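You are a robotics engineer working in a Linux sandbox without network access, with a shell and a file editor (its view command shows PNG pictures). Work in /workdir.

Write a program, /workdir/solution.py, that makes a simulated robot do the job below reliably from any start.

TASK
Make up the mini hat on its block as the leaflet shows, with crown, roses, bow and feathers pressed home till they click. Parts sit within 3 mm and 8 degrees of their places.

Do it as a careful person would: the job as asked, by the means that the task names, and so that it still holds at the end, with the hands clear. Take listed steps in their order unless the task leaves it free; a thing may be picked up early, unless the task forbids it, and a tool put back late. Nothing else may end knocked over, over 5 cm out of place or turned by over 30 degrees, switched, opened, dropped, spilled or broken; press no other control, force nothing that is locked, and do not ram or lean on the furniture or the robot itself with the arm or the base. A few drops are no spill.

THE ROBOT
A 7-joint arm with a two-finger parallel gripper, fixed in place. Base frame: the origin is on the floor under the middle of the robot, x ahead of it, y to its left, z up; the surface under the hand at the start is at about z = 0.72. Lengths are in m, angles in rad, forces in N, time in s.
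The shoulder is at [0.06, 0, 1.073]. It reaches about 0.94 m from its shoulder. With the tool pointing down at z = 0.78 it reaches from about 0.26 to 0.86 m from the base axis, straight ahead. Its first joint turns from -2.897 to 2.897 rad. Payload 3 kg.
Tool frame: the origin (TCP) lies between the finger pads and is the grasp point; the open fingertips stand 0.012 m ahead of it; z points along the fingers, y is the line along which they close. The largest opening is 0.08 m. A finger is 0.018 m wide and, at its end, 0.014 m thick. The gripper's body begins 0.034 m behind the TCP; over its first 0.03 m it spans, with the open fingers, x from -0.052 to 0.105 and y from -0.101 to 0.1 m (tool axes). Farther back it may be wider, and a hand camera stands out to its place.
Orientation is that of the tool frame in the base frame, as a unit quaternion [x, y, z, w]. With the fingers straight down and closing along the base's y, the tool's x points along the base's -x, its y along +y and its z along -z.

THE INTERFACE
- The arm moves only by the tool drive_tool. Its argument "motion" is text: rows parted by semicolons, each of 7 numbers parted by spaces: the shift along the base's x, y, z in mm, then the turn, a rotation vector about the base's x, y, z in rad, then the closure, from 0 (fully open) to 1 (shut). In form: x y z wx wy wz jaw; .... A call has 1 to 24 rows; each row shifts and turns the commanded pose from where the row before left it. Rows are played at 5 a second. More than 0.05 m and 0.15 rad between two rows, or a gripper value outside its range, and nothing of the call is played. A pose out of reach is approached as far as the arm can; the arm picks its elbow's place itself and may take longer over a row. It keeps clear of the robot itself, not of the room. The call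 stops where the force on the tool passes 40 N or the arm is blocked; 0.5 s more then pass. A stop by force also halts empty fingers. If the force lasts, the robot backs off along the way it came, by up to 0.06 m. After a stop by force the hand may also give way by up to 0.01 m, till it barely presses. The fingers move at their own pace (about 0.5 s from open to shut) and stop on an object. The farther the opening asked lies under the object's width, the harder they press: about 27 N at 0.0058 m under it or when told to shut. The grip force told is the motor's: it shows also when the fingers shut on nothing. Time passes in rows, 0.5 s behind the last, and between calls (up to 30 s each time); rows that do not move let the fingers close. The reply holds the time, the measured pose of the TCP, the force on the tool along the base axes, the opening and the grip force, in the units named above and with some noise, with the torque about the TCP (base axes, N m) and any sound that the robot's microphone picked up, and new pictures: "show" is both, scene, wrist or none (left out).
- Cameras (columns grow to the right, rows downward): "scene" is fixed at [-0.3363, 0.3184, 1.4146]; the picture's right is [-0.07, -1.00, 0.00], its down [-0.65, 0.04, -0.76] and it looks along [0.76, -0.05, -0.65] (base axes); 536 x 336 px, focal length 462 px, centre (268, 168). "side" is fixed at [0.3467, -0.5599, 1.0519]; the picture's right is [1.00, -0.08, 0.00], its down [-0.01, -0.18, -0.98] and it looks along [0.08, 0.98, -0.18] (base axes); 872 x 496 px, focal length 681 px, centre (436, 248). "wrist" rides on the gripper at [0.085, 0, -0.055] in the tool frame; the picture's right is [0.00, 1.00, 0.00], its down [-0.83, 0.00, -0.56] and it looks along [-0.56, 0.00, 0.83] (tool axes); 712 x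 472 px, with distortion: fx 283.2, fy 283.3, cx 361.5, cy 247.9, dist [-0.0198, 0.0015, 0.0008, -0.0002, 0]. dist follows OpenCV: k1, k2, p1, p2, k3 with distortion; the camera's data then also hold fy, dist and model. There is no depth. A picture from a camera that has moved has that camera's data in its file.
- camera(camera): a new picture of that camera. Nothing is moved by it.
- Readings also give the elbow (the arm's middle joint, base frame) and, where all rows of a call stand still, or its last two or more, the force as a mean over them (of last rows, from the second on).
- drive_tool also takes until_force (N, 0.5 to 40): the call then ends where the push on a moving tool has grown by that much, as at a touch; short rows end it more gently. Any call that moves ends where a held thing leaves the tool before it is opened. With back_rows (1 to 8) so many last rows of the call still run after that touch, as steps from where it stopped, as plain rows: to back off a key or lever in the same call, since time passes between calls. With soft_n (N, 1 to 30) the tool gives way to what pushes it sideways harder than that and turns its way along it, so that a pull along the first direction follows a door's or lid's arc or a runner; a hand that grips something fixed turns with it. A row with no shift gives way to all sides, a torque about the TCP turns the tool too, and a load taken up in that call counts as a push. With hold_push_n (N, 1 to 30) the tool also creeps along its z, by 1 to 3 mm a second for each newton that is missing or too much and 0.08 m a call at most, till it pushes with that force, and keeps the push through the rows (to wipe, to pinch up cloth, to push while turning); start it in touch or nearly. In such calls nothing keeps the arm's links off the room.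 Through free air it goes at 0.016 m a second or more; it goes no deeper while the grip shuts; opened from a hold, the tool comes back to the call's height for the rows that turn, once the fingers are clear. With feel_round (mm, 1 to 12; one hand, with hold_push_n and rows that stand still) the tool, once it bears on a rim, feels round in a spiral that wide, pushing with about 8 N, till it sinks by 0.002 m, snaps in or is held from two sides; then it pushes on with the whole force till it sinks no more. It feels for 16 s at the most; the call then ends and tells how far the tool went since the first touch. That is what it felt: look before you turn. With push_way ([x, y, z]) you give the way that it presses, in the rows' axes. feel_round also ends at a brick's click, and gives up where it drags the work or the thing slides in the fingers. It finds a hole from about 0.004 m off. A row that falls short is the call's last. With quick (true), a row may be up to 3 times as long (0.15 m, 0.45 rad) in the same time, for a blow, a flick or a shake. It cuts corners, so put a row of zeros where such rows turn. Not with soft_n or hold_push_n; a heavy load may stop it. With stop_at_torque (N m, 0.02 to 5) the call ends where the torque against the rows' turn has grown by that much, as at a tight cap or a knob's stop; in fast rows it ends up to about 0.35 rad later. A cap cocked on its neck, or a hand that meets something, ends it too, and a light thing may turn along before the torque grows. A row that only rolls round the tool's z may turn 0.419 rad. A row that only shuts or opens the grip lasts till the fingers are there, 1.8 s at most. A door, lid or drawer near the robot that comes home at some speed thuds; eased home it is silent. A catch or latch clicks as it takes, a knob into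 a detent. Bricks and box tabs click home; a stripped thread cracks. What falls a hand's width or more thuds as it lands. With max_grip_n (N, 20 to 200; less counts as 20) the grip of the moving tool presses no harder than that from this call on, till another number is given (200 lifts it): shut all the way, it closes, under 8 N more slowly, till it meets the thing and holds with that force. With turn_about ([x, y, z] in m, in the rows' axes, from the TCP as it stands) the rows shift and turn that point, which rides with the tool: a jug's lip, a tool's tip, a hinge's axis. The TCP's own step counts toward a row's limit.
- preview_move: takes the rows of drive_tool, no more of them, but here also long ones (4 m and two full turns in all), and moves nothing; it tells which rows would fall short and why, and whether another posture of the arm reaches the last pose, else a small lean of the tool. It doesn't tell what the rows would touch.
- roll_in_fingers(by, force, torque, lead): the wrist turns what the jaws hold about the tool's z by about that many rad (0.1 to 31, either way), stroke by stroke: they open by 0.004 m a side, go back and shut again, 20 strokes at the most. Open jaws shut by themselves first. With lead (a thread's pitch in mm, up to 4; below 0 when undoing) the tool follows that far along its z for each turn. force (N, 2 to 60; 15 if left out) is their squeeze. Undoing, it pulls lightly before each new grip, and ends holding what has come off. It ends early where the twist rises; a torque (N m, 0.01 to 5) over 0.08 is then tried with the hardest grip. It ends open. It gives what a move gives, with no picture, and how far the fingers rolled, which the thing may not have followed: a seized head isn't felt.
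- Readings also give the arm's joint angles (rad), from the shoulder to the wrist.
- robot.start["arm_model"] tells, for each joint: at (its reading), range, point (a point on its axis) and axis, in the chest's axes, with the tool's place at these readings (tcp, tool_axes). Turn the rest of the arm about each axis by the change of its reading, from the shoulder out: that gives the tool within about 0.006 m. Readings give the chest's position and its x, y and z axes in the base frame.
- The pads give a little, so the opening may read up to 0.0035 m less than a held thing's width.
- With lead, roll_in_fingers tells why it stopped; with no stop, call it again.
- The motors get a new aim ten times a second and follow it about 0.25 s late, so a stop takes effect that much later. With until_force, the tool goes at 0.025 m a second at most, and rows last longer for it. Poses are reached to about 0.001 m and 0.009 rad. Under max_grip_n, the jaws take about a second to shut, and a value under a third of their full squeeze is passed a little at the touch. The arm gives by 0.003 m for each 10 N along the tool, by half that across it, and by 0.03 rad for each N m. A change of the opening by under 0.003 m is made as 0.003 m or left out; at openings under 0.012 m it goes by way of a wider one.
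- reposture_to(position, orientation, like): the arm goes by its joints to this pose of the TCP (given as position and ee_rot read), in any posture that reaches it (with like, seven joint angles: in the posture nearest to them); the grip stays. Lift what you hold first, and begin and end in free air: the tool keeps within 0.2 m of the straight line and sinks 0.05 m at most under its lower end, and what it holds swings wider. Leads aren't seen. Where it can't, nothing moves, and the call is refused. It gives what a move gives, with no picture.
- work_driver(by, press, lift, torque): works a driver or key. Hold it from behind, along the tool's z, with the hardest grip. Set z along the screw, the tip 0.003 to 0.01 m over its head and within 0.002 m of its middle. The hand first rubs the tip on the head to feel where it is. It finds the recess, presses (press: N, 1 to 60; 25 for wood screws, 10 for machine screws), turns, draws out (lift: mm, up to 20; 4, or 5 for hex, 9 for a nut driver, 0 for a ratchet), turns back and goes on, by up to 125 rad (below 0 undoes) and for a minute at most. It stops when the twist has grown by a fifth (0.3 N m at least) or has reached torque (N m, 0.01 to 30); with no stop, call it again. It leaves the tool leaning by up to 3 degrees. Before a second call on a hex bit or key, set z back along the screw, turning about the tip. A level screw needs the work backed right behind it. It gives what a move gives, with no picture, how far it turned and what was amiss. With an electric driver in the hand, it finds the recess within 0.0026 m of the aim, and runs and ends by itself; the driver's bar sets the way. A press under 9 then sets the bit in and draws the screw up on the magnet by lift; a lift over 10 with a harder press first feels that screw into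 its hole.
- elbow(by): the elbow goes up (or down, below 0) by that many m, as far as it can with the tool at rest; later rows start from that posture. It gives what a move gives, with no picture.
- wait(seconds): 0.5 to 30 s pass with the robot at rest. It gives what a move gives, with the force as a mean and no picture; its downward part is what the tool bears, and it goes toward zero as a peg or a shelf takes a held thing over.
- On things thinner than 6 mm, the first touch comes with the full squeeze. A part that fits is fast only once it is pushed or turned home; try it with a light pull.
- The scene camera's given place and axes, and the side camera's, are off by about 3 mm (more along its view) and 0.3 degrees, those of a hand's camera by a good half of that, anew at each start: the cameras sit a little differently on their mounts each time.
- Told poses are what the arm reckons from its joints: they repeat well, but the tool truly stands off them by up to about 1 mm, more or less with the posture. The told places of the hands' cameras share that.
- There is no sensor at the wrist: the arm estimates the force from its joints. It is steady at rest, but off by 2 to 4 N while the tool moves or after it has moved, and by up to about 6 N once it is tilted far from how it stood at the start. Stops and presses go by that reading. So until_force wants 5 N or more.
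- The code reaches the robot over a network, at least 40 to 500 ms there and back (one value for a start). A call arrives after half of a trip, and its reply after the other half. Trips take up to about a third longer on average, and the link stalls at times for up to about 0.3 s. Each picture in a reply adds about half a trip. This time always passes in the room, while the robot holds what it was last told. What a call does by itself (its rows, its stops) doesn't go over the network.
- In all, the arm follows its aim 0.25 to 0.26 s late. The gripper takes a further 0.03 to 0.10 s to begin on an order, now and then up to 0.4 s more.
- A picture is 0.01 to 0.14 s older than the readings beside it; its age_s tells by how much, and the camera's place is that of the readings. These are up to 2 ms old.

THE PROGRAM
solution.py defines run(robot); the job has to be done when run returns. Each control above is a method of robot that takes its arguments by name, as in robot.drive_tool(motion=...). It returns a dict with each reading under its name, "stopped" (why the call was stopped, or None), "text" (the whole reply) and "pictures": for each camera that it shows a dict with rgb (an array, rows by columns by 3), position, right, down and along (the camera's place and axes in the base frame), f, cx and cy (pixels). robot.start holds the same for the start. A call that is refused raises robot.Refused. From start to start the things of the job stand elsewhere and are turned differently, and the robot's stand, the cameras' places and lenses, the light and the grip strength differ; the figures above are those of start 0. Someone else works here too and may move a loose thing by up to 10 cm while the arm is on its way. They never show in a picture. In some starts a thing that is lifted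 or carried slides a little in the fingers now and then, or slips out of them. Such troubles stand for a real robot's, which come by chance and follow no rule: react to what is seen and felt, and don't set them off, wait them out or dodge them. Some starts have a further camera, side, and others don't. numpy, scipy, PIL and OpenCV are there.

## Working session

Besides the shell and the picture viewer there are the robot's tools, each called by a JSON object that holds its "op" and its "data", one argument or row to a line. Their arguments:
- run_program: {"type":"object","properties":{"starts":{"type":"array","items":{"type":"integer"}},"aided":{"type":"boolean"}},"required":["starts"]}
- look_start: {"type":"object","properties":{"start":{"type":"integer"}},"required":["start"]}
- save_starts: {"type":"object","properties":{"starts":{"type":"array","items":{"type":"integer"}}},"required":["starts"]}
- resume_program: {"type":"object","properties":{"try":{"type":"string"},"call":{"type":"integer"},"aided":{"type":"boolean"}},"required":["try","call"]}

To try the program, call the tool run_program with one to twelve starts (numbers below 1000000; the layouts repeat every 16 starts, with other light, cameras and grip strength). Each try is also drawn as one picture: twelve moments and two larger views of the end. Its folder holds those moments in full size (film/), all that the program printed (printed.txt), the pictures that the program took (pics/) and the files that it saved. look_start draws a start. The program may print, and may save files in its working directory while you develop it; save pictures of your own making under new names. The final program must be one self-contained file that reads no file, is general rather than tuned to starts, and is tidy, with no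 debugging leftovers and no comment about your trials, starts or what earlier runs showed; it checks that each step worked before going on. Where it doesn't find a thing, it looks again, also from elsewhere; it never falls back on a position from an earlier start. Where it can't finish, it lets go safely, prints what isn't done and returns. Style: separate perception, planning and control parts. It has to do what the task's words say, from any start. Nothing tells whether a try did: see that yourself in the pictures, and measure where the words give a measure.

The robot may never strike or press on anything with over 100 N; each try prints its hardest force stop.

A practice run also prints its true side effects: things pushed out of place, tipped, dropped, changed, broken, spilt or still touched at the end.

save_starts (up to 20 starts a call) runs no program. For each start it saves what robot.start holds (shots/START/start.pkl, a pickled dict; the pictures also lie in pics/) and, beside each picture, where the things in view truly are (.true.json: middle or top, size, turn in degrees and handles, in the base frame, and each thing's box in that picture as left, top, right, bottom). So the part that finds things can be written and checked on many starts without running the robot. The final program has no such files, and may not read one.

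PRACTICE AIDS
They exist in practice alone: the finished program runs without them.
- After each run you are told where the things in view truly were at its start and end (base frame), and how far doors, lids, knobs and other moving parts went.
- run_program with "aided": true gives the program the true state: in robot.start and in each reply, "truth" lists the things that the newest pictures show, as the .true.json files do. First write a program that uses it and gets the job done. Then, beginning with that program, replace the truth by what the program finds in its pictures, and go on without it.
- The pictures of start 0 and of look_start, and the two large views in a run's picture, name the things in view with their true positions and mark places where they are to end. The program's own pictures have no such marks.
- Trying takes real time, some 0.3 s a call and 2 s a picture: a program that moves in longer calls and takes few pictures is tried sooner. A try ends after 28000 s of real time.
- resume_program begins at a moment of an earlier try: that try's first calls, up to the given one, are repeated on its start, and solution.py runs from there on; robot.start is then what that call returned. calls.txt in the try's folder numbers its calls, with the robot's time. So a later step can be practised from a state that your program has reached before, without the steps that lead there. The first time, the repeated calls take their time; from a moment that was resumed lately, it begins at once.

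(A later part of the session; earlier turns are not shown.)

View /workdir/runs/020_start6/film.png

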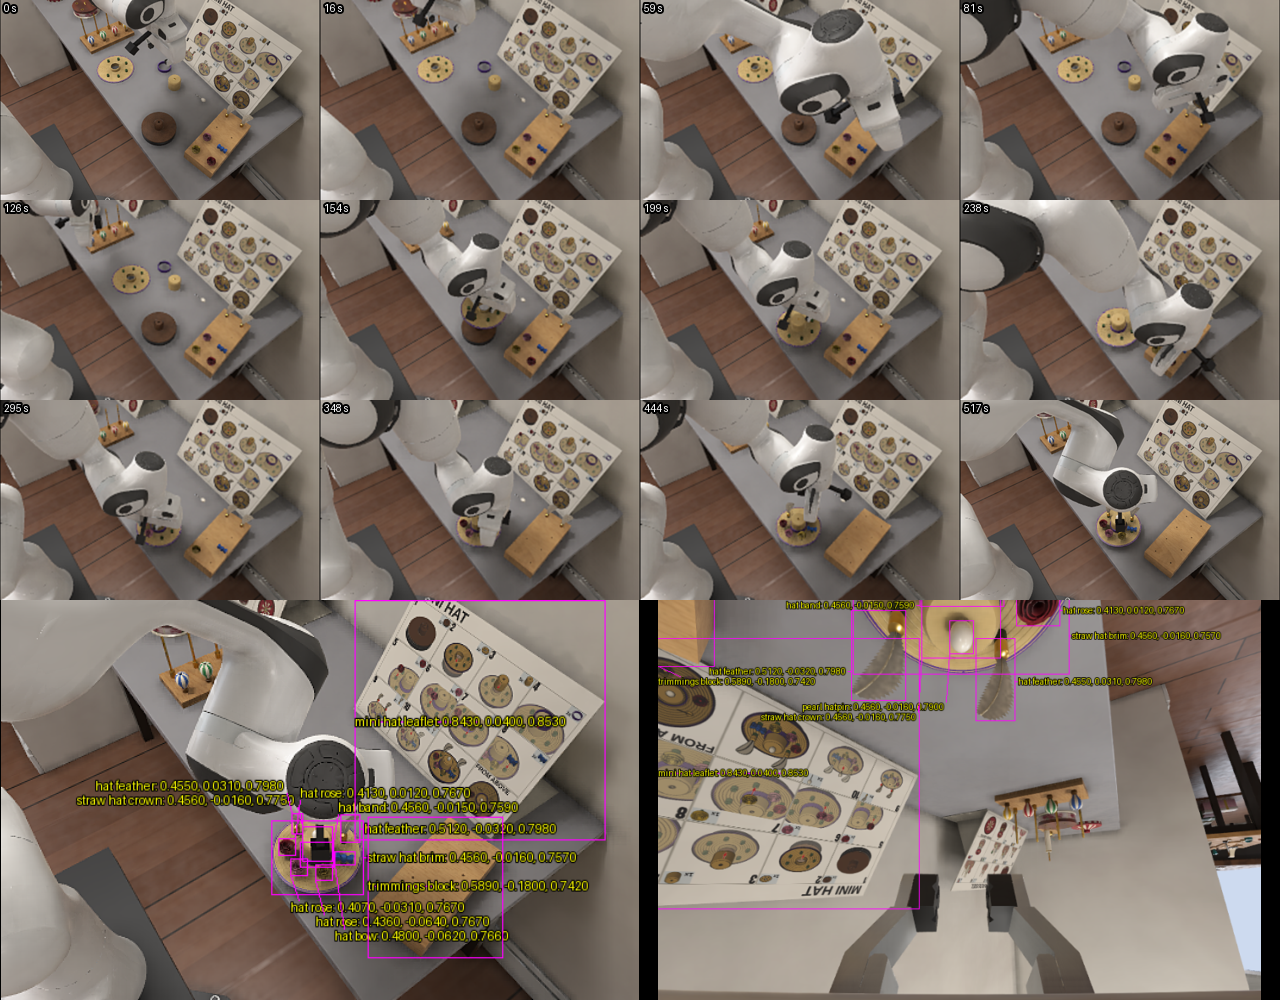

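```bash
cd /workdir && grep -v "^   #" runs/020_start6/log.txt | grep -v "^> \(take\|release\|line_up\|insert\)" | cut -c1-230
```

```text
> survey
  search rack [589.6 -180.3 720.0 y101.7 t0.0] m0.83 (2.6s)
  search block [457.8 -17.2 720.0 y0.0 t0.0] m0.79 (1.7s)
  search brim [484.2 338.7 720.0 y59.8 t0.0] m0.73 (5.7s)
  search crown [629.7 114.1 720.0 y0.0 t0.0] m0.88 (0.8s)
  search band [658.3 220.2 720.0 y0.0 t0.0] m0.72 (1.7s)
  search red rose [507.2 -228.1 764.0 y101.7 t0.0] m0.65 (1.5s)
  search pink rose [553.7 -156.8 764.0 y101.7 t0.0] m0.71 (1.5s)
  search yellow rose [495.0 -168.6 764.0 y101.7 t0.0] m0.58 (1.3s)
  search bow [566.0 -215.8 764.0 y101.6 t0.0] m0.75 (1.6s)
  search left feather [684.2 -190.6 764.0 y-81.4 t0.0] m0.44 (4.1s)
  search right feather [672.7 -132.6 764.0 y-76.9 t0.0] m0.43 (1.7s)
  search pin [674.6 -12.6 727.7 y-87.6 t81.5] m0.67 (2.5s)
> mount brim
  plan brim cost 0.8 h[ 0.  0. 11.] grip [0. 0. 8.] at [484.2 338.7 739.0 y96 l0] to [457.8 -17.2 767.0 y30 l0] (0.4s)
  confirm brim False [483.7 339.4 720.0 y57.3 t0.0] m0.03(s0.10 c0.13 n466) err(-22.3 89.4 0.2) true y61 t0 (0.1s)
> find brim
  search brim [506.8 249.6 720.0 y60.5 t0.0] m0.70 (4.9s)
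  plan brim cost 0.8 h[ 0.  0. 11.] grip [0. 0. 8.] at [506.8 249.6 739.0 y106 l0] to [457.8 -17.2 767.0 y30 l0] (0.4s)
  confirm brim True [506.9 249.5 719.9 y60.5 t0.0] m0.61(s0.71 c0.74 n470) err(0.9 -0.4 0.1) true y61 t0 (0.1s)
  held brim m0.54(s0.66 c0.67 n481) d[-0.4 -0.   0. ] r[0.  0.1 0.2]; m0.54(s0.66 c0.68 n481) d[-0.4 -0.   0. ] r[0.1 0.1 0.2]; err(0.8 -0.1 0.1) true y60 t0
  held brim m0.54(s0.64 c0.72 n483) d[ 0.1 -0.  -0. ] r[0.  0.1 0. ]; m0.54(s0.63 c0.73 n481) d[ 0. -0. -0.] r[0.  0.  0.1]; err(0.1 -0.5 0.2) true y-48 t0
  confirm block True [457.6 -17.2 720.1 y0.0 t0.0] m0.97(s0.97 c0.99 n41) err(0.6 -0.2 0.1) true y89 t0 (0.1s)
  confirm_seated brim True [456.9 -16.8 746.9 y-48.5 t0.0] off [-0.7  0.4 -1.2] m0.45(s0.51 c0.77 n418) err(2.0 -0.8 -0.9) true y-48 t0 (0.1s)
> mount crown
  plan crown cost 0.1 h[ 0.  0. 30.] grip [0. 0. 0.] at [629.7 114.1 750.0 y49 l0] to [456.9 -16.8 781.6 y29 l0] (0.2s)
  confirm crown True [629.7 114.4 720.3 y0.0 t0.0] m0.84(s0.84 c1.00 n116) err(0.7 -0.6 0.3) true y-92 t0 (0.1s)
  held crown m0.91(s0.91 c1.00 n74) d[ 0.6 -0.   0.1] r[0. 0. 0.]; m0.91(s0.91 c1.00 n74) d[ 0.7 -0.   0.1] r[ 0.  -0.1  0.1]; err(-0.3 -0.3 0.6) true y-92 t0
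  held crown m0.89(s0.90 c1.00 n74) d[ 0.1 -0.  -0.1] r[ 0.1 -0.1  0. ]; m0.90(s0.90 c1.00 n74) d[ 0.2 -0.  -0.1] r[ 0.1 -0.2  0.1]; err(-0.3 -0.8 0.2) true y-126 t0
  confirm brim True [455.6 -16.8 748.1 y-48.2 t0.0] m0.58(s0.66 c0.78 n373) err(0.6 -0.8 0.3) true y-48 t0 (0.1s)
  confirm_seated crown True [455.8 -16.9 752.8 y-33.2 t0.0] off [ 0.2 -0.1  1.2] m0.79(s0.79 c1.00 n116) err(-0.2 -0.9 0.8) true y-126 t0 (0.1s)
> mount band
  plan band cost 1.4 h[0. 0. 7.] grip [0. 0. 8.] at [658.3 220.2 735.0 y-5 l0] to [455.6 -16.8 767.1 y-46 l0] (0.8s)
  confirm band True [658.3 220.1 720.1 y0.0 t0.0] m0.83(s0.83 c1.00 n238) err(0.3 -0.9 0.8) true y-73 t0 (0.1s)
  held band m0.71(s0.72 c0.96 n242) d[ 0.1 -0.  -0.1] r[ 0.2  0.3 -0.1]; m0.71(s0.73 c0.95 n244) d[ 0.2 -0.  -0.2] r[0.3 0.4 0.5]; err(1.1 -0.1 0.2) true y-73 t0
  held band m0.68(s0.73 c0.86 n242) d[ 0.  0. -0.] r[ 0.1  0.1 -0. ]; m0.68(s0.73 c0.86 n241) d[ 0.1  0.  -0.1] r[ 0.2  0.1 -0.2]; err(-0.2 -0.9 0.0) true y-136 t0
  confirm brim True [456.0 -16.4 748.2 y-48.3 t0.0] m0.60(s0.67 c0.80 n309) err(0.0 -0.5 0.4) true y-48 t0 (0.2s)
  confirm_seated band True [456.4 -16.4 752.1 y-63.3 t0.0] off [ 0.4  0.1 -0.1] m0.69(s0.80 c0.75 n137) err(0.4 -0.4 -0.2) true y-136 t0 (0.1s)
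> mount red rose
  plan red rose cost 0.5 h[ 0.  0. 11.] grip [0. 0. 6.] at [507.2 -228.1 781.0 y129 l0] to [412.5 12.1 779.5 y-50 l0] (0.4s)
  confirm red rose True [507.5 -228.2 764.1 y101.7 t0.0] m0.53(s0.58 c0.83 n54) err(0.5 -0.1 0.1) true y-78 t0 (0.1s)
  held red rose m0.78(s0.85 c0.84 n57) d[-0.3  0.  -0.2] r[ 0.1 -0.3  0. ]; m0.76(s0.84 c0.82 n57) d[-0.2  0.  -0.3] r[ 0.3 -0.8  0.2]; err(-0.5 0.0 0.6) true y-78 t0
  held red rose m0.79(s0.84 c0.88 n57) d[ 0.2  0.1 -0.2] r[-0.  -0.4  0. ]; m0.78(s0.84 c0.86 n57) d[ 0.5  0.1 -0.4] r[-0.2 -0.7  0.2]; err(0.1 -0.0 0.5) true y131 t1
  confirm brim True [456.7 -16.3 748.3 y-48.0 t0.0] m0.64(s0.70 c0.82 n206) err(0.8 -0.3 0.5) true y-48 t0 (0.1s)
  confirm_seated red rose True [412.8 12.4 763.2 y-48.0 t0.0] off [-0.3  0.3  0.6] m0.56(s0.65 c0.74 n55) err(-0.2 0.3 1.2) true y132 t0 (0.1s)
> mount pink rose
  plan pink rose cost 0.8 h[ 0.  0. 11.] grip [0. 0. 6.] at [553.7 -156.8 781.0 y74 l0] to [407.0 -31.5 779.6 y47 l0] (1.7s)
  confirm pink rose True [553.6 -157.1 764.0 y101.7 t0.0] m0.64(s0.66 c0.96 n55) err(-0.4 -1.1 -0.0) true y-78 t0 (0.1s)
  held pink rose m0.60(s0.66 c0.82 n57) d[-0.4 -0.  -0.3] r[ 0.1 -0.2 -0. ]; m0.78(s0.86 c0.82 n55) d[ 0.  -0.  -0.7] r[ 2.2 -0.9  0. ]; err(-0.5 -0.2 0.1) true y-78 t3
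  held pink rose m0.80(s0.85 c0.87 n54) d[ 0.1 -0.1 -0. ] r[ 0.  -0.1 -0. ]; m0.79(s0.85 c0.86 n54) d[ 0.1 -0.1 -0.1] r[ 0.  -0.4 -0.1]; err(0.3 -0.6 0.3) true y-93 t1
  confirm brim True [456.7 -16.7 748.2 y-48.3 t0.0] m0.65(s0.73 c0.79 n256) err(-0.3 -0.7 0.4) true y-48 t0 (0.1s)
  confirm_seated pink rose True [407.4 -32.0 762.9 y86.7 t0.0] off [ 0.5 -0.3  0.4] m0.62(s0.66 c0.89 n55) err(0.4 -0.9 0.9) true y-93 t0 (0.1s)
> mount yellow rose
  plan yellow rose cost 0.6 h[ 0.  0. 11.] grip [0. 0. 6.] at [495.0 -168.6 781.0 y93 l0] to [436.1 -64.5 779.5 y-69 l0] (0.9s)
  confirm yellow rose True [496.3 -169.5 764.0 y101.7 t0.0] m0.48(s0.49 c0.94 n54) err(1.3 -0.4 0.0) true y-78 t0 (0.1s)
  held yellow rose m0.54(s0.58 c0.86 n57) d[-0.  -0.2 -0.1] r[-0.  0. -0.]; m0.73(s0.80 c0.84 n57) d[ 0.3  0.2 -0.6] r[-2.4 -1.4 -0.1]; err(-0.1 -0.0 0.6) true y-78 t3
  held yellow rose m0.73(s0.80 c0.83 n57) d[-0.  0. -0.] r[-0.1 -0.1 -0. ]; m0.77(s0.84 c0.83 n57) d[ 0.2 -0.1 -0.2] r[-0.5 -0.2  0.2]; err(-0.2 -0.7 0.4) true y131 t1
  confirm brim True [457.2 -16.6 748.1 y-48.7 t0.0] m0.53(s0.65 c0.67 n213) err(0.2 -0.7 0.3) true y-49 t0 (0.1s)
  confirm_seated yellow rose True [436.6 -64.3 762.9 y-48.7 t0.0] off [ 0.2 -0.1  0.5] m0.55(s0.55 c0.98 n55) err(0.6 -0.3 0.9) true y131 t0 (0.1s)
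> mount bow
  plan bow cost 0.7 h[0. 0. 9.] grip [0. 0. 8.] at [566.0 -215.8 781.0 y125 l0] to [480.3 -63.2 779.4 y-40 l0] (0.2s)
  confirm bow True [566.5 -215.8 764.1 y101.7 t0.0] m0.67(s0.70 c0.92 n59) err(0.5 -0.8 -0.1) true y-78 t0 (0.1s)
  held bow m0.80(s0.82 c0.95 n27) d[ 0.1  0.  -0.2] r[-0.  -0.6  0.1]; m0.77(s0.82 c0.89 n36) d[-0.5 -0.3  0.2] r[ 0.2 -2.1  1.6]; err(-0.5 -0.6 -1.1) true y-78 t1
  held bow m0.77(s0.86 c0.80 n27) d[-0.   0.1 -0.1] r[-0.  -0.3  0.1]; m0.83(s0.91 c0.83 n26) d[-1.2 -0.   0.8] r[-0.2 -1.8  0. ]; err(0.5 0.2 -0.5) true y132 t0
  confirm brim True [457.4 -16.3 747.9 y-48.1 t0.0] m0.52(s0.62 c0.71 n185) err(0.5 -0.3 0.1) true y-48 t0 (0.2s)
  confirm_seated bow True [480.9 -62.7 762.5 y-49.3 t0.0] off [-0.1  0.   0.3] m0.71(s0.73 c0.94 n48) err(-0.1 -0.7 0.3) true y133 t0 (0.1s)
> mount left feather
  plan left feather cost 0.3 h[ 3.  0. 52.] grip [0. 0. 0.] at [684.6 -193.6 816.0 y116 l0] to [453.2 33.1 814.2 y127 l0] (0.0s)
  confirm left feather True [684.7 -190.5 764.0 y-80.9 t0.0] m0.44(s0.60 c0.54 n85) err(0.7 1.1 0.0) true y-78 t0 (0.1s)
  held left feather m0.61(s0.74 c0.67 n103) d[-0.5  0.4 -0.1] r[-0.4 -0.3  0.1]; m0.61(s0.74 c0.70 n103) d[ 0.9 -0.2  1.7] r[-1.7 -3.9  2. ]; err(-0.1 1.7 -0.8) true y-81 t0
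  held left feather m0.58(s0.77 c0.57 n101) d[-0.2  0.3 -0. ] r[ 0.2 -0.1 -0.4]; m0.54(s0.68 c0.61 n97) d[-0.7  0.1  0.3] r[ 0.   0.1 -0.5]; err(-1.1 1.5 -0.8) true y-48 t0
  confirm brim True [456.7 -16.4 747.7 y-47.8 t0.0] m0.63(s0.73 c0.74 n204) err(-0.3 -0.4 -0.1) true y-48 t0 (0.1s)
  confirm_seated left feather True [450.1 35.4 763.4 y-47.6 t0.0] off [-0.2  0.1  1.4] m0.66(s0.73 c0.81 n94) err(-0.6 0.6 0.4) true y-48 t0 (0.1s)
> mount right feather
  plan right feather cost 0.3 h[ 3.  0. 52.] grip [0. 0. 0.] at [673.4 -135.5 816.0 y116 l0] to [509.4 -30.1 814.0 y136 l0] (0.0s)
  confirm right feather True [671.5 -131.6 764.0 y-76.8 t0.0] m0.64(s0.74 c0.74 n93) err(-0.0 1.0 0.0) true y-78 t0 (0.1s)
  held right feather m0.71(s0.84 c0.73 n103) d[-0.4  0.4 -0.1] r[ 0.1 -0.3  0.3]; m0.70(s0.82 c0.73 n82) d[0.9 0.3 2.2] r[-0.1 -4.4  0.7]; err(-0.7 1.0 -0.3) true y-77 t0
  held right feather m0.51(s0.63 c0.66 n105) d[-0.1  0.  -0. ] r[-0.1 -0.   0.1]; m0.55(s0.69 c0.63 n100) d[-0.3  0.4  0.9] r[ 0.3 -0.7  0. ]; err(-1.3 1.6 -0.8) true y-48 t0
  confirm brim True [456.5 -16.5 747.8 y-47.4 t0.0] m0.56(s0.67 c0.69 n175) err(0.6 -0.5 -0.0) true y-48 t0 (0.1s)
  confirm_seated right feather True [507.3 -27.4 763.1 y-46.0 t0.0] off [0.  0.3 1. ] m0.48(s0.63 c0.57 n88) err(-0.2 -0.1 0.1) true y-47 t0 (0.1s)
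> mount pin
  plan None (0.4s)
> stage pin
  plan pin cost 7.3 h[0. 0. 0.] grip [-0. -0.  8.] at [674.6 -12.6 735.7 y-46 l1] to [555.0 211.1 735.7 y77 l1] (0.8s)
  confirm pin True [674.2 -12.3 727.7 y-88.4 t81.5] m0.68(s0.70 c0.92 n84) err(0.7 0.0 0.1) true y5 t82 (0.1s)
  held pin m0.53(s0.56 c0.90 n87) d[-0.3 -0.1 -0.2] r[ 0.1 -1.7 -1.3]; m0.59(s0.62 c0.92 n86) d[-1.7 -0.1  0.7] r[ 0.2 -3.7 -1. ]; err(1.4 0.2 0.0) true y8 t83
> set_down
  confirm pin True [555.4 210.4 727.8 y63.3 t81.7] m0.75(s0.85 c0.79 n84) err(0.6 -1.0 0.2) true y156 t82 (0.1s)
  plan pin cost 4.6 h[0. 0. 0.] grip [-5.  0.  8.] at [556.5 212.6 736.6 y40 l45] to [452.2 -23.6 816.0 y61 l37] (0.4s)
  confirm pin True [555.4 211.1 727.7 y64.6 t81.7] m0.77(s0.78 c0.97 n75) err(0.9 -0.5 0.2) true y156 t82 (0.1s)
  held pin m0.72(s0.75 c0.93 n84) d[0.  0.2 0.1] r[ 0.   1.2 -1.1]; m0.74(s0.78 c0.90 n83) d[-1.5  0.2  1.3] r[ 0.5  0.2 -0.6]; err(0.9 0.8 0.7) true y156 t82
  held pin m0.49(s0.61 c0.63 n86) d[ 0.3 -0.2  0.2] r[-0.   0.9  0.7]; m0.52(s0.66 c0.62 n83) d[-0.7 -0.2  0.8] r[-0.2  2.1  0.4]; err(-0.2 -1.2 0.0) true y161 t1
  confirm crown True [456.6 -15.7 751.9 y-32.4 t0.0] m0.79(s0.80 c0.97 n78) err(-0.4 0.3 -0.1) true y-125 t0 (0.1s)
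  confirm_seated pin True [456.4 -15.5 807.4 y57.6 t0.0] off [-0.3  0.2 -5.6] m0.47(s0.75 c0.39 n36) err(0.4 0.5 -0.1) true y162 t0 (0.1s)
> withdraw
!! The hat is made up.
END cpu 79s views 65 calls 305
```

```bash
cd /workdir && ls -l --time-style=+%T runs/020_start6/v*.pkl | awk '{print $6,substr($7,17,4)}' | tr '\n' ' ' | cut -c1-900; echo; sed -n '/> mount red rose/,/> mount pink/p' runs/020_start6/log.txt | grep "^   #\|^>" | cut -c1-170;  sed -n '/> insert pin/,$p' runs/020_start6/log.txt | grep "^   #\|^>" | cut -c1-170; grep -c . runs/020_start6/calls.txt; grep snap runs/020_start6/log.txt | cut -c1-150; du -sh runs/020_start6; df -h . | tail -1
```

```text
11:53:28 v004 11:53:32 v007 11:53:36 v010 11:53:40 v013 11:53:43 v016 11:53:47 v019 11:53:51 v022 11:53:56 v025 11:54:00 v028 11:54:04 v031 11:54:08 v034 11:54:12 v037 11:54:16 v040 11:54:20 v043 11:55:07 v047 11:55:13 v050 11:55:22 v053 11:55:37 v058 11:56:22 v062 11:56:31 v066 11:56:36 v069 11:56:44 v072 11:57:07 v077 11:57:19 v082 11:57:37 v086 11:58:13 v092 11:58:19 v096 11:58:35 v101 11:58:49 v105 11:59:11 v111 11:59:23 v115 11:59:37 v120 11:59:50 v124 12:00:09 v129 12:00:20 v133 12:00:34 v138 12:00:51 v142 12:01:10 v149 12:01:21 v153 12:01:33 v158 12:01:42 v162 12:01:58 v169 12:02:06 v173 12:02:17 v178 12:02:31 v182 12:02:51 v189 12:03:02 v194 12:03:14 v199 12:03:27 v203 12:03:46 v211 12:03:55 v217 12:04:06 v222 12:04:20 v226 12:04:45 v236 12:04:51 v241 12:05:03 v246 12:05:17 v250 12:05:42 v260 12:06:18 v266 12:06:27 v271 12:06:46 v278 12:06:51 v282 12:06:59 v287 12:07:11 v291 12:0

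> mount red rose
> take red rose
   #131 231s [456.1 -16.6 831.4 y-46 l0] F [-0.5, 0.3, -1.3] g64.4   
   #132 236s [507.1 -227.5 831.3 y129 l0] F [-2.2, 1.9, -1.3] g40.5   
   #133 236s [507.1 -227.9 831.2 y128 l0] F [-1.7, 2.2, -1.7] g40.5 {'show': 'wrist'}  
   #134 238s [507.1 -227.9 831.4 y129 l0] F [-0.6, 2.1, -1.6] g40.5   
   #135 241s [507.2 -227.8 780.6 y129 l0] F [-0.8, 0.7, -0.8] g40.5 {'until_force': 7}  
   #136 242s [507.2 -227.8 780.7 y129 l0] F [-1.1, 1.1, -0.6] g26.0   
   #137 243s [507.4 -228.2 811.1 y129 l0] F [-1.6, 0.2, -1.6] g26.0   
   #138 244s [507.4 -228.1 810.8 y129 l0] F [-1.7, 0.2, -1.7] g26.0 {'show': 'wrist'}  
> line_up red rose
   #139 246s [507.2 -228.3 850.1 y129 l0] F [-0.7, 2.1, -2.8] g26.0   
   #140 251s [412.1 12.2 850.2 y-50 l1] F [-1.5, 1.0, -1.3] g26.0   
   #141 252s [413.0 11.9 798.5 y-50 l1] F [-1.8, 1.3, -0.9] g26.0   
   #142 253s [412.9 11.7 798.7 y-50 l1] F [-1.6, 1.3, -1.1] g26.0 {'show': 'wrist'}  
> insert red rose
   #143 254s [413.9 10.8 795.2 y-50 l1] F [-1.1, 0.2, -0.4] g26.0   
   #144 255s [413.1 12.6 795.3 y-49 l1] F [-1.7, 0.4, -1.1] g26.0   
   #145 258s [413.0 11.7 780.7 y-50 l1] F [-1.2, 1.1, 0.0] g26.0 {'until_force': 5}  
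   #146 259s [413.0 11.8 778.5 y-50 l1] F [-1.2, 1.2, -1.5] g26.0 {'until_force': 7}  {'heard': 'snap'}
> release
   #147 260s [413.3 11.7 778.4 y-50 l1] F [-0.6, 1.9, 0.0] g32.9   
   #148 261s [413.0 11.5 828.2 y-50 l1] F [-1.3, 0.1, -1.2] g32.9   
   #149 262s [413.2 11.5 828.3 y-50 l1] F [-1.3, -0.1, -1.9] g32.9 {'show': 'wrist'}  
> mount pink rose
> insert pink rose
   #163 284s [407.3 -32.4 796.4 y47 l3] F [-0.6, 0.5, -0.1] g25.5   
   #164 285s [407.3 -32.3 796.5 y47 l3] F [-1.1, -0.6, 0.8] g25.5   
   #165 288s [407.0 -31.4 781.2 y47 l3] F [-1.5, 0.8, -0.4] g25.5 {'until_force': 5}  
   #166 289s [407.0 -31.7 778.9 y47 l3] F [-2.4, 0.7, 1.8] g25.5 {'until_force': 7}  {'heard': 'snap'}
> release
   #167 290s [406.7 -31.6 778.0 y47 l3] F [-1.3, 0.3, -1.0] g32.4   
   #168 292s [406.6 -31.6 828.1 y47 l3] F [-2.0, 0.3, -2.5] g32.4   
   #169 292s [406.7 -31.7 828.1 y47 l3] F [-1.7, 0.2, -2.4] g32.4 {'show': 'wrist'}  
> mount yellow rose
> take yellow rose
   #171 295s [406.4 -31.9 830.7 y47 l3] F [-1.8, 0.0, -2.4] g32.4   
   #172 296s [495.9 -169.1 831.7 y93 l0] F [-1.9, 1.9, -0.7] g40.5   
   #173 297s [495.5 -168.7 831.8 y93 l0] F [-1.6, 2.2, -0.3] g40.5 {'show': 'wrist'}  
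   #174 298s [496.0 -168.9 831.0 y93 l0] F [-1.6, 1.6, 0.2] g40.5   
   #175 302s [496.7 -169.2 781.8 y92 l0] F [-0.8, 0.6, -0.8] g40.5 {'until_force': 7}  
   #176 303s [496.3 -169.2 781.8 y92 l0] F [-2.2, 0.5, -0.5] g26.2   
   #177 304s [496.1 -168.9 811.8 y92 l0] F [-2.2, 1.6, -3.1] g26.2   
   #178 305s [496.3 -168.8 811.6 y92 l0] F [-2.2, 1.7, -3.1] g26.2 {'show': 'wrist'}  
> line_up yellow rose
   #179 306s [496.2 -168.4 831.2 y93 l0] F [-0.1, 1.8, -1.9] g26.2   
   #180 311s [437.4 -65.5 831.6 y-69 l3] F [0.1, 0.2, -1.0] g26.2   
   #181 312s [436.0 -65.2 798.9 y-70 l3] F [-1.8, 1.4, 1.0] g26.2   
   #182 313s [436.0 -65.6 798.1 y-69 l3] F [-1.4, 2.1, 1.3] g26.2 {'show': 'wrist'}  
> insert yellow rose
   #183 314s [436.6 -64.6 796.7 y-70 l3] F [-0.8, 1.5, -0.3] g26.2   
   #184 315s [436.7 -65.3 797.0 y-69 l3] F [-2.0, 0.6, -2.2] g26.2   
   #185 318s [436.6 -65.4 782.4 y-70 l3] F [-1.0, 1.9, 0.9] g26.2 {'until_force': 5}  
   #186 319s [436.4 -65.4 779.1 y-69 l3] F [-2.2, 1.2, 4.5] g26.2 {'until_force': 7}  {'heard': 'snap'}
> release
   #187 321s [436.4 -65.4 779.1 y-69 l3] F [-0.2, 1.6, 0.3] g33.1   
   #188 322s [435.8 -65.7 827.5 y-69 l3] F [-1.9, 0.1, -2.3] g33.1   
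   #189 323s [436.1 -65.8 827.5 y-69 l3] F [-2.0, 0.2, -2.0] g33.1 {'show': 'wrist'}  
> mount bow
> take bow
   #191 324s [436.4 -65.2 831.4 y-69 l3] F [-1.5, 1.1, -1.9] g33.1   
   #192 330s [551.2 -199.7 831.3 y104 l0] F [-0.8, 1.1, -2.0] g26.2   
   #193 331s [566.7 -215.9 831.2 y125 l0] F [-2.7, 0.5, -2.2] g26.2   
   #194 332s [566.4 -216.1 831.2 y124 l0] F [-3.0, 0.4, -2.1] g26.2 {'show': 'wrist'}  
   #195 333s [566.5 -216.3 831.3 y125 l0] F [-3.1, 1.5, -1.7] g26.2   
   #196 336s [566.7 -215.8 780.6 y125 l0] F [-1.3, 1.1, 1.1] g26.2 {'until_force': 7}  
   #197 338s [566.5 -215.7 780.5 y125 l0] F [-1.7, 1.1, 0.9] g11.3   
   #198 339s [566.5 -215.5 810.6 y125 l0] F [-0.1, -1.2, -3.5] g11.3   
   #199 340s [566.5 -215.4 810.4 y125 l0] F [0.1, -1.1, -3.5] g11.3 {'show': 'wrist'}  
> line_up bow
   #200 341s [566.3 -215.3 830.4 y125 l0] F [-1.2, 0.7, -0.3] g11.3   
   #201 346s [480.7 -64.2 830.8 y-40 l1] F [-0.6, 0.9, -2.5] g11.3   
   #202 347s [480.5 -63.0 797.7 y-40 l0] F [-1.7, 2.3, -0.1] g11.3   
   #203 348s [480.3 -63.1 797.7 y-40 l0] F [-1.6, 2.1, -0.1] g11.3 {'show': 'wrist'}  
> insert bow
   #204 349s [481.0 -62.5 795.1 y-40 l1] F [-1.6, 2.2, 0.6] g11.3   
   #205 350s [481.0 -62.3 795.3 y-40 l1] F [-1.6, 2.2, 0.7] g11.3   
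   #206 353s [480.8 -63.9 780.7 y-39 l1] F [-2.7, 0.0, 1.4] g11.3 {'until_force': 5}  
   #207 354s [481.4 -63.0 779.0 y-39 l1] F [-2.2, -0.7, 4.1] g11.3 {'until_force': 7}  
   #208 355s [480.9 -62.9 778.1 y-39 l1] F [-3.1, -0.5, 3.5] g11.3 {'until_force': 8} UF {'heard': 'snap'}
> release
   #209 356s [480.9 -62.9 778.0 y-39 l1] F [-2.3, -1.0, 1.2] g18.2   
   #210 358s [480.7 -63.3 827.5 y-39 l1] F [-1.5, 2.3, -3.1] g18.2   
   #211 358s [480.9 -63.3 827.3 y-39 l1] F [-1.5, 2.5, -3.0] g18.2 {'show': 'wrist'}  
> mount left feather
> take left feather
   #213 360s [480.7 -63.4 886.9 y-39 l1] F [-1.7, 1.8, -1.2] g18.2   
   #214 365s [686.3 -192.1 886.5 y116 l0] F [-2.4, 1.4, -1.1] g18.2   
   #215 366s [684.3 -194.3 886.3 y116 l0] F [-1.7, 0.2, -0.1] g18.2   
   #216 367s [684.7 -193.6 865.5 y116 l0] F [-2.0, 0.2, 0.5] g18.2   
   #217 368s [684.6 -193.3 865.6 y116 l0] F [-2.2, 0.0, 0.6] g18.2 {'show': 'wrist'}  
   #218 369s [685.1 -194.0 865.8 y116 l0] F [-1.8, 0.3, -0.4] g18.2   
   #219 372s [685.1 -194.1 817.2 y116 l0] F [-2.5, 3.1, -0.2] g18.2 {'until_force': 7}  
   #220 374s [685.0 -194.0 817.2 y116 l0] F [-2.5, 2.6, -0.4] g2.8   
   #221 375s [684.5 -193.6 846.5 y116 l0] F [-0.5, 0.6, -1.5] g2.8   
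   #222 376s [684.7 -193.7 846.5 y116 l0] F [-0.7, 0.7, -1.2] g2.8 {'show': 'wrist'}  
> line_up left feather
   #223 377s [685.1 -194.1 926.1 y116 l0] F [-2.4, 0.7, -0.8] g2.8   
   #224 380s [453.8 33.1 926.7 y127 l0] F [-0.8, -0.5, -0.7] g2.8   
   #225 382s [454.7 32.4 834.1 y128 l1] F [-2.1, 1.7, -1.7] g2.8   
   #226 383s [454.7 32.5 834.3 y128 l1] F [-1.6, 1.3, -1.3] g2.8 {'show': 'wrist'}  
> insert left feather
   #227 384s [453.2 32.6 831.7 y127 l1] F [-2.8, 0.6, -0.1] g2.8   
   #228 385s [453.7 31.8 831.5 y127 l0] F [-2.0, 0.9, -0.4] g2.8   
   #229 388s [453.6 32.8 822.1 y127 l0] F [-3.1, 0.3, 0.4] g2.8 {'until_force': 5} UF 
   #230 389s [453.5 32.9 825.2 y127 l0] F [-2.6, -1.1, -2.5] g2.8   
   #231 390s [453.2 33.3 825.7 y127 l0] F [-2.2, -1.1, -2.2] g2.8   
   #232 391s [452.3 34.1 817.7 y126 l1] F [-0.5, 1.0, -0.7] g2.8 {'until_force': 5}  
   #233 392s [452.4 34.2 815.0 y127 l0] F [-2.8, -0.2, 4.9] g2.8 {'until_force': 7}  {'heard': 'snap'}
> release
   #234 394s [452.7 34.1 814.0 y127 l0] F [-2.2, 0.4, 0.8] g13.8   
   #235 395s [453.1 34.3 864.2 y127 l0] F [-1.1, 0.8, -3.2] g13.8   
   #236 396s [453.0 34.0 864.3 y127 l0] F [-0.8, 0.8, -3.1] g13.8 {'show': 'wrist'}  
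> mount right feather
> take right feather
   #238 397s [452.2 34.1 885.6 y127 l0] F [-1.2, 1.7, -1.9] g13.8   
   #239 400s [673.6 -135.7 886.3 y116 l0] F [-1.7, 1.4, -0.5] g16.8   
   #240 401s [673.7 -135.6 865.8 y116 l0] F [0.3, 0.9, -0.3] g16.8   
   #241 402s [673.5 -135.6 865.9 y116 l0] F [0.3, 0.8, -0.3] g16.8 {'show': 'wrist'}  
   #242 403s [673.0 -133.6 865.8 y116 l0] F [0.0, 0.4, -1.9] g16.8   
   #243 406s [671.7 -135.4 816.8 y116 l0] F [-1.6, 0.7, 0.5] g16.8 {'until_force': 7}  
   #244 407s [671.9 -135.4 816.8 y116 l0] F [-0.8, 1.1, 0.3] g2.8   
   #245 408s [670.9 -135.8 846.5 y116 l0] F [-2.3, -0.3, -3.4] g2.8   
   #246 409s [671.0 -135.8 846.3 y116 l0] F [-2.1, -0.1, -3.3] g2.8 {'show': 'wrist'}  
> line_up right feather
   #247 410s [670.7 -135.5 866.6 y116 l0] F [-1.5, 0.8, -2.4] g2.8   
   #248 413s [510.2 -30.8 866.8 y136 l0] F [0.3, -0.5, -0.8] g2.8   
   #249 414s [511.3 -30.4 833.8 y136 l0] F [-1.9, 0.8, 0.2] g2.8   
   #250 414s [511.2 -30.6 834.0 y136 l0] F [-2.0, 0.7, 0.0] g2.8 {'show': 'wrist'}  
> insert right feather
   #251 416s [510.9 -29.8 831.0 y137 l0] F [-1.8, 1.6, -0.5] g2.8   
   #252 417s [510.2 -30.9 831.3 y137 l1] F [-1.5, 2.0, -1.1] g2.8   
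   #253 419s [510.3 -30.7 822.5 y137 l1] F [-0.3, 1.7, 1.1] g2.8 {'until_force': 5} UF 
   #254 420s [510.4 -30.8 826.7 y137 l1] F [-2.0, 1.0, -1.7] g2.8   
   #255 421s [508.7 -29.5 826.6 y137 l0] F [-1.1, 1.6, -0.9] g2.8   
   #256 423s [509.4 -29.5 817.4 y137 l0] F [-1.1, 0.3, 1.0] g2.8 {'until_force': 5}  
   #257 424s [509.5 -29.5 814.5 y137 l0] F [-2.3, 1.5, 4.7] g2.8 {'until_force': 7}  {'heard': 'snap'}
> release
   #258 425s [509.5 -29.4 813.5 y137 l0] F [-0.9, 1.3, 1.4] g13.8   
   #259 427s [509.9 -29.1 863.6 y137 l0] F [-0.6, 0.0, -2.3] g13.8   
   #260 428s [510.0 -29.1 863.4 y137 l0] F [-0.8, -0.1, -2.2] g13.8 {'show': 'wrist'}  
> mount pin
> stage pin
> take pin
   #262 445s [509.5 -29.4 883.5 y137 l0] F [-1.9, 0.2, -1.0] g13.8   
   #263 450s [656.0 -15.2 884.2 y-27 l1] F [-2.4, 1.1, -2.7] g31.7   
   #264 452s [674.3 -12.0 882.8 y-46 l0] F [-4.3, 0.0, -1.6] g31.7   
   #265 453s [675.2 -12.6 785.9 y-46 l0] F [-2.3, 0.9, -0.1] g31.7   
   #266 454s [675.0 -12.7 785.9 y-46 l0] F [-2.2, 1.0, -0.3] g31.7 {'show': 'wrist'}  
   #267 455s [674.5 -12.3 786.1 y-48 l0] F [-1.6, 0.2, -1.1] g31.7   
   #268 458s [674.4 -12.7 734.5 y-47 l0] F [-1.8, 0.9, 0.7] g31.7 {'until_force': 7}  
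   #269 460s [674.4 -12.7 734.5 y-47 l0] F [-2.0, 0.8, 0.6] g15.6   
   #270 461s [674.4 -12.3 764.7 y-48 l0] F [-1.0, 1.0, -1.4] g15.6   
   #271 462s [674.5 -12.3 764.5 y-48 l0] F [-1.1, 0.9, -1.5] g15.6 {'show': 'wrist'}  
> set_down
   #272 463s [674.6 -12.6 785.2 y-47 l0] F [-1.0, 1.7, -2.2] g15.6   
   #273 468s [555.4 212.9 785.0 y75 l1] F [-0.4, 1.3, -0.4] g15.6   
   #274 469s [554.5 210.9 759.4 y75 l2] F [-0.8, -0.5, -0.5] g15.6   
   #275 472s [555.2 211.3 734.4 y75 l2] F [-0.1, 0.9, 0.7] g15.6 {'until_force': 6}  
> release
   #276 474s [555.2 211.3 734.3 y75 l2] F [-1.2, 0.3, -0.6] g23.7   
   #277 475s [555.2 210.5 784.6 y75 l2] F [0.5, -0.4, -2.0] g23.7   
   #278 476s [555.0 210.8 784.3 y75 l2] F [0.5, -0.5, -2.0] g23.7 {'show': 'wrist'}  
> take pin
   #280 477s [555.2 210.9 786.9 y75 l2] F [-0.5, 0.5, -1.6] g23.7   
   #281 480s [556.3 212.5 786.6 y40 l45] F [-3.6, -0.4, -1.5] g28.8   
   #282 481s [556.4 212.7 786.7 y40 l45] F [-3.6, -0.6, -1.3] g28.8 {'show': 'wrist'}  
   #283 482s [555.9 213.0 786.7 y41 l45] F [-4.0, 0.6, -1.5] g28.8   
   #284 485s [556.0 213.1 736.2 y41 l45] F [-2.9, 1.5, -1.7] g28.8 {'until_force': 7}  
   #285 486s [556.0 213.2 736.2 y41 l45] F [-2.8, 1.5, -1.8] g13.1   
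   #286 488s [555.8 213.2 766.6 y41 l45] F [-3.0, 1.6, -4.0] g13.1   
   #287 488s [555.9 213.2 766.4 y41 l45] F [-3.1, 1.7, -4.2] g13.1 {'show': 'wrist'}  
> line_up pin
   #288 491s [555.7 212.6 920.0 y41 l45] F [-2.6, 0.9, -2.1] g13.1   
   #289 494s [452.9 -24.1 920.5 y60 l38] F [-0.8, 1.5, -0.5] g13.1   
   #290 496s [452.5 -23.1 859.9 y60 l38] F [-1.1, 0.8, 0.5] g13.1   
   #291 496s [452.5 -23.1 860.0 y60 l38] F [-1.2, 0.7, 0.5] g13.1 {'show': 'wrist'}  
> insert pin
   #292 498s [453.1 -22.2 859.9 y60 l39] F [-1.6, 0.6, 0.0] g13.1   
   #293 498s [451.9 -22.6 859.9 y60 l39] F [-1.0, 0.7, -0.7] g13.1   
   #294 502s [451.8 -22.9 845.6 y60 l39] F [-0.9, 2.2, 1.9] g13.1 {'until_force': 5} UF 
   #295 502s [451.6 -22.7 849.8 y60 l39] F [-0.7, 1.1, -0.8] g13.1   
   #296 503s [453.2 -20.6 849.5 y60 l39] F [-2.0, -0.3, 0.5] g13.1   
   #297 505s [453.2 -20.9 846.9 y60 l39] F [-0.5, -0.4, 0.9] g13.1 {'until_force': 5} UF 
   #298 506s [453.3 -20.7 850.6 y60 l39] F [-0.4, 0.6, -1.2] g13.1   
   #299 506s [450.8 -24.3 850.8 y61 l39] F [-0.1, 1.7, -0.7] g13.1   
   #300 509s [452.1 -23.4 839.6 y60 l39] F [-0.5, 2.4, -0.4] g13.1 {'until_force': 5}  
   #301 511s [451.0 -23.2 815.4 y60 l39] F [-1.1, 1.6, 1.2] g13.1 {'until_force': 7}  
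> release
   #302 512s [451.0 -23.2 815.5 y60 l39] F [-1.2, 1.7, 1.3] g21.2   
   #303 514s [450.8 -23.0 865.9 y60 l39] F [-1.1, 2.6, -1.1] g21.2   
   #304 515s [451.0 -23.0 865.7 y60 l39] F [-0.7, 2.6, -1.2] g21.2 {'show': 'wrist'}  
> withdraw
   #305 517s [450.9 -23.3 966.0 y60 l39] F [-1.9, 1.4, -1.9] g21.2   
305
   #108 195s [456.2 -16.8 782.7 y29 l1] F [-0.6, 1.4, 0.3] g50.4 {'hold_push_n': 15, 'feel_round': 4, 'push_way': [0, 0, -1]} STOP stopped in row 3: i
   #146 259s [413.0 11.8 778.5 y-50 l1] F [-1.2, 1.2, -1.5] g26.0 {'until_force': 7}  {'heard': 'snap'}
   #166 289s [407.0 -31.7 778.9 y47 l3] F [-2.4, 0.7, 1.8] g25.5 {'until_force': 7}  {'heard': 'snap'}
   #186 319s [436.4 -65.4 779.1 y-69 l3] F [-2.2, 1.2, 4.5] g26.2 {'until_force': 7}  {'heard': 'snap'}
   #208 355s [480.9 -62.9 778.1 y-39 l1] F [-3.1, -0.5, 3.5] g11.3 {'until_force': 8} UF {'heard': 'snap'}
   #233 392s [452.4 34.2 815.0 y127 l0] F [-2.8, -0.2, 4.9] g2.8 {'until_force': 7}  {'heard': 'snap'}
   #257 424s [509.5 -29.5 814.5 y137 l0] F [-2.3, 1.5, 4.7] g2.8 {'until_force': 7}  {'heard': 'snap'}
61M	runs/020_start6
/dev/vda        252G  2.5G   79G   4% /
```

```bash
cd /workdir && for p in brim crown band; do sed -n "/> insert $p/,/> release/p" runs/020_start6/log.txt | cut -c1-420; done; sed -n '/> survey/,/> mount brim/p' runs/020_start6/log.txt | grep "#" | tail -14 | cut -c1-150
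```

```text
> insert brim
   #87 158s [456.1 -17.1 804.1 y30 l0] F [0.3, 1.9, -2.2] g42.8   
   #88 160s [457.5 -17.9 786.8 y30 l0] F [-0.4, 2.1, -1.1] g42.8 {'until_force': 7} UF 
   #89 167s [454.4 -17.2 766.2 y30 l0] F [-0.1, 0.8, -1.7] g42.8 {'hold_push_n': 15, 'feel_round': 4, 'push_way': [0, 0, -1]} STOP stopped in row 3: it sank and bears again, or is held from two sides; the commanded pose is now the measured one {'the tool went since the first touch': [-0.0032, 0.0006, 0.0003]}
> release
> insert crown
   #106 190s [456.3 -16.9 815.8 y29 l1] F [-1.0, 0.9, -0.4] g50.4   
   #107 192s [456.2 -16.8 793.2 y29 l0] F [-0.7, -1.4, -0.6] g50.4 {'until_force': 7} UF 
   #108 195s [456.2 -16.8 782.7 y29 l1] F [-0.6, 1.4, 0.3] g50.4 {'hold_push_n': 15, 'feel_round': 4, 'push_way': [0, 0, -1]} STOP stopped in row 3: it sank and bears again, or is held from two sides; the commanded pose is now the measured one {'the tool went since the first touch': [-0.0004, 0.0002, -0.0005], 'heard': 'snap'}
> release
> insert band
   #125 221s [456.6 -16.5 819.6 y-46 l0] F [-1.4, -0.6, -0.3] g57.5   
   #126 225s [456.3 -16.7 766.5 y-46 l0] F [-0.9, 0.3, 1.9] g57.5 {'until_force': 7}  
> release
   #40 36s [561.2 -139.4 1060.1 y-0 l28] F [-0.8, 2.1, 0.1] g80.0 {'show': 'wrist'}  
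   #42 37s [516.0 -249.5 1060.5 y0 l28] F [-0.5, 2.7, -0.6] g80.0   
   #43 38s [516.3 -249.0 1060.4 y0 l28] F [-0.1, 2.3, -1.1] g80.0 {'show': 'wrist'}  
   #45 61s [523.3 -157.8 1059.9 y0 l0] F [-1.7, -0.2, -2.6] g80.0   
   #46 63s [524.0 -158.1 911.8 y-0 l0] F [-1.0, 1.0, 0.5] g80.0   
   #47 64s [523.8 -158.0 912.0 y-0 l0] F [-1.0, 1.1, 0.5] g80.0 {'show': 'wrist'}  
   #49 68s [545.7 -234.9 912.2 y77 l0] F [-1.6, 1.3, -2.1] g80.0   
   #50 68s [545.6 -234.9 911.8 y77 l0] F [-1.9, 1.4, -1.8] g80.0 {'show': 'wrist'}  
   #52 74s [587.2 -110.9 911.3 y-77 l0] F [-2.3, -0.8, -1.2] g80.0   
   #53 75s [587.3 -111.1 911.5 y-77 l0] F [-2.1, -0.3, -1.4] g80.0 {'show': 'wrist'}  
   #55 76s [587.2 -111.3 932.6 y-77 l0] F [0.4, 0.2, -0.7] g80.0   
   #56 81s [589.6 -156.6 932.4 y90 l1] F [-2.0, 0.6, -0.1] g80.0   
   #57 84s [589.6 -180.8 932.8 y180 l0] F [0.2, 1.8, -2.5] g80.0   
   #58 85s [589.6 -180.6 932.8 y180 l0] F [0.1, 1.8, -2.4] g80.0 {'show': 'wrist'}  
```

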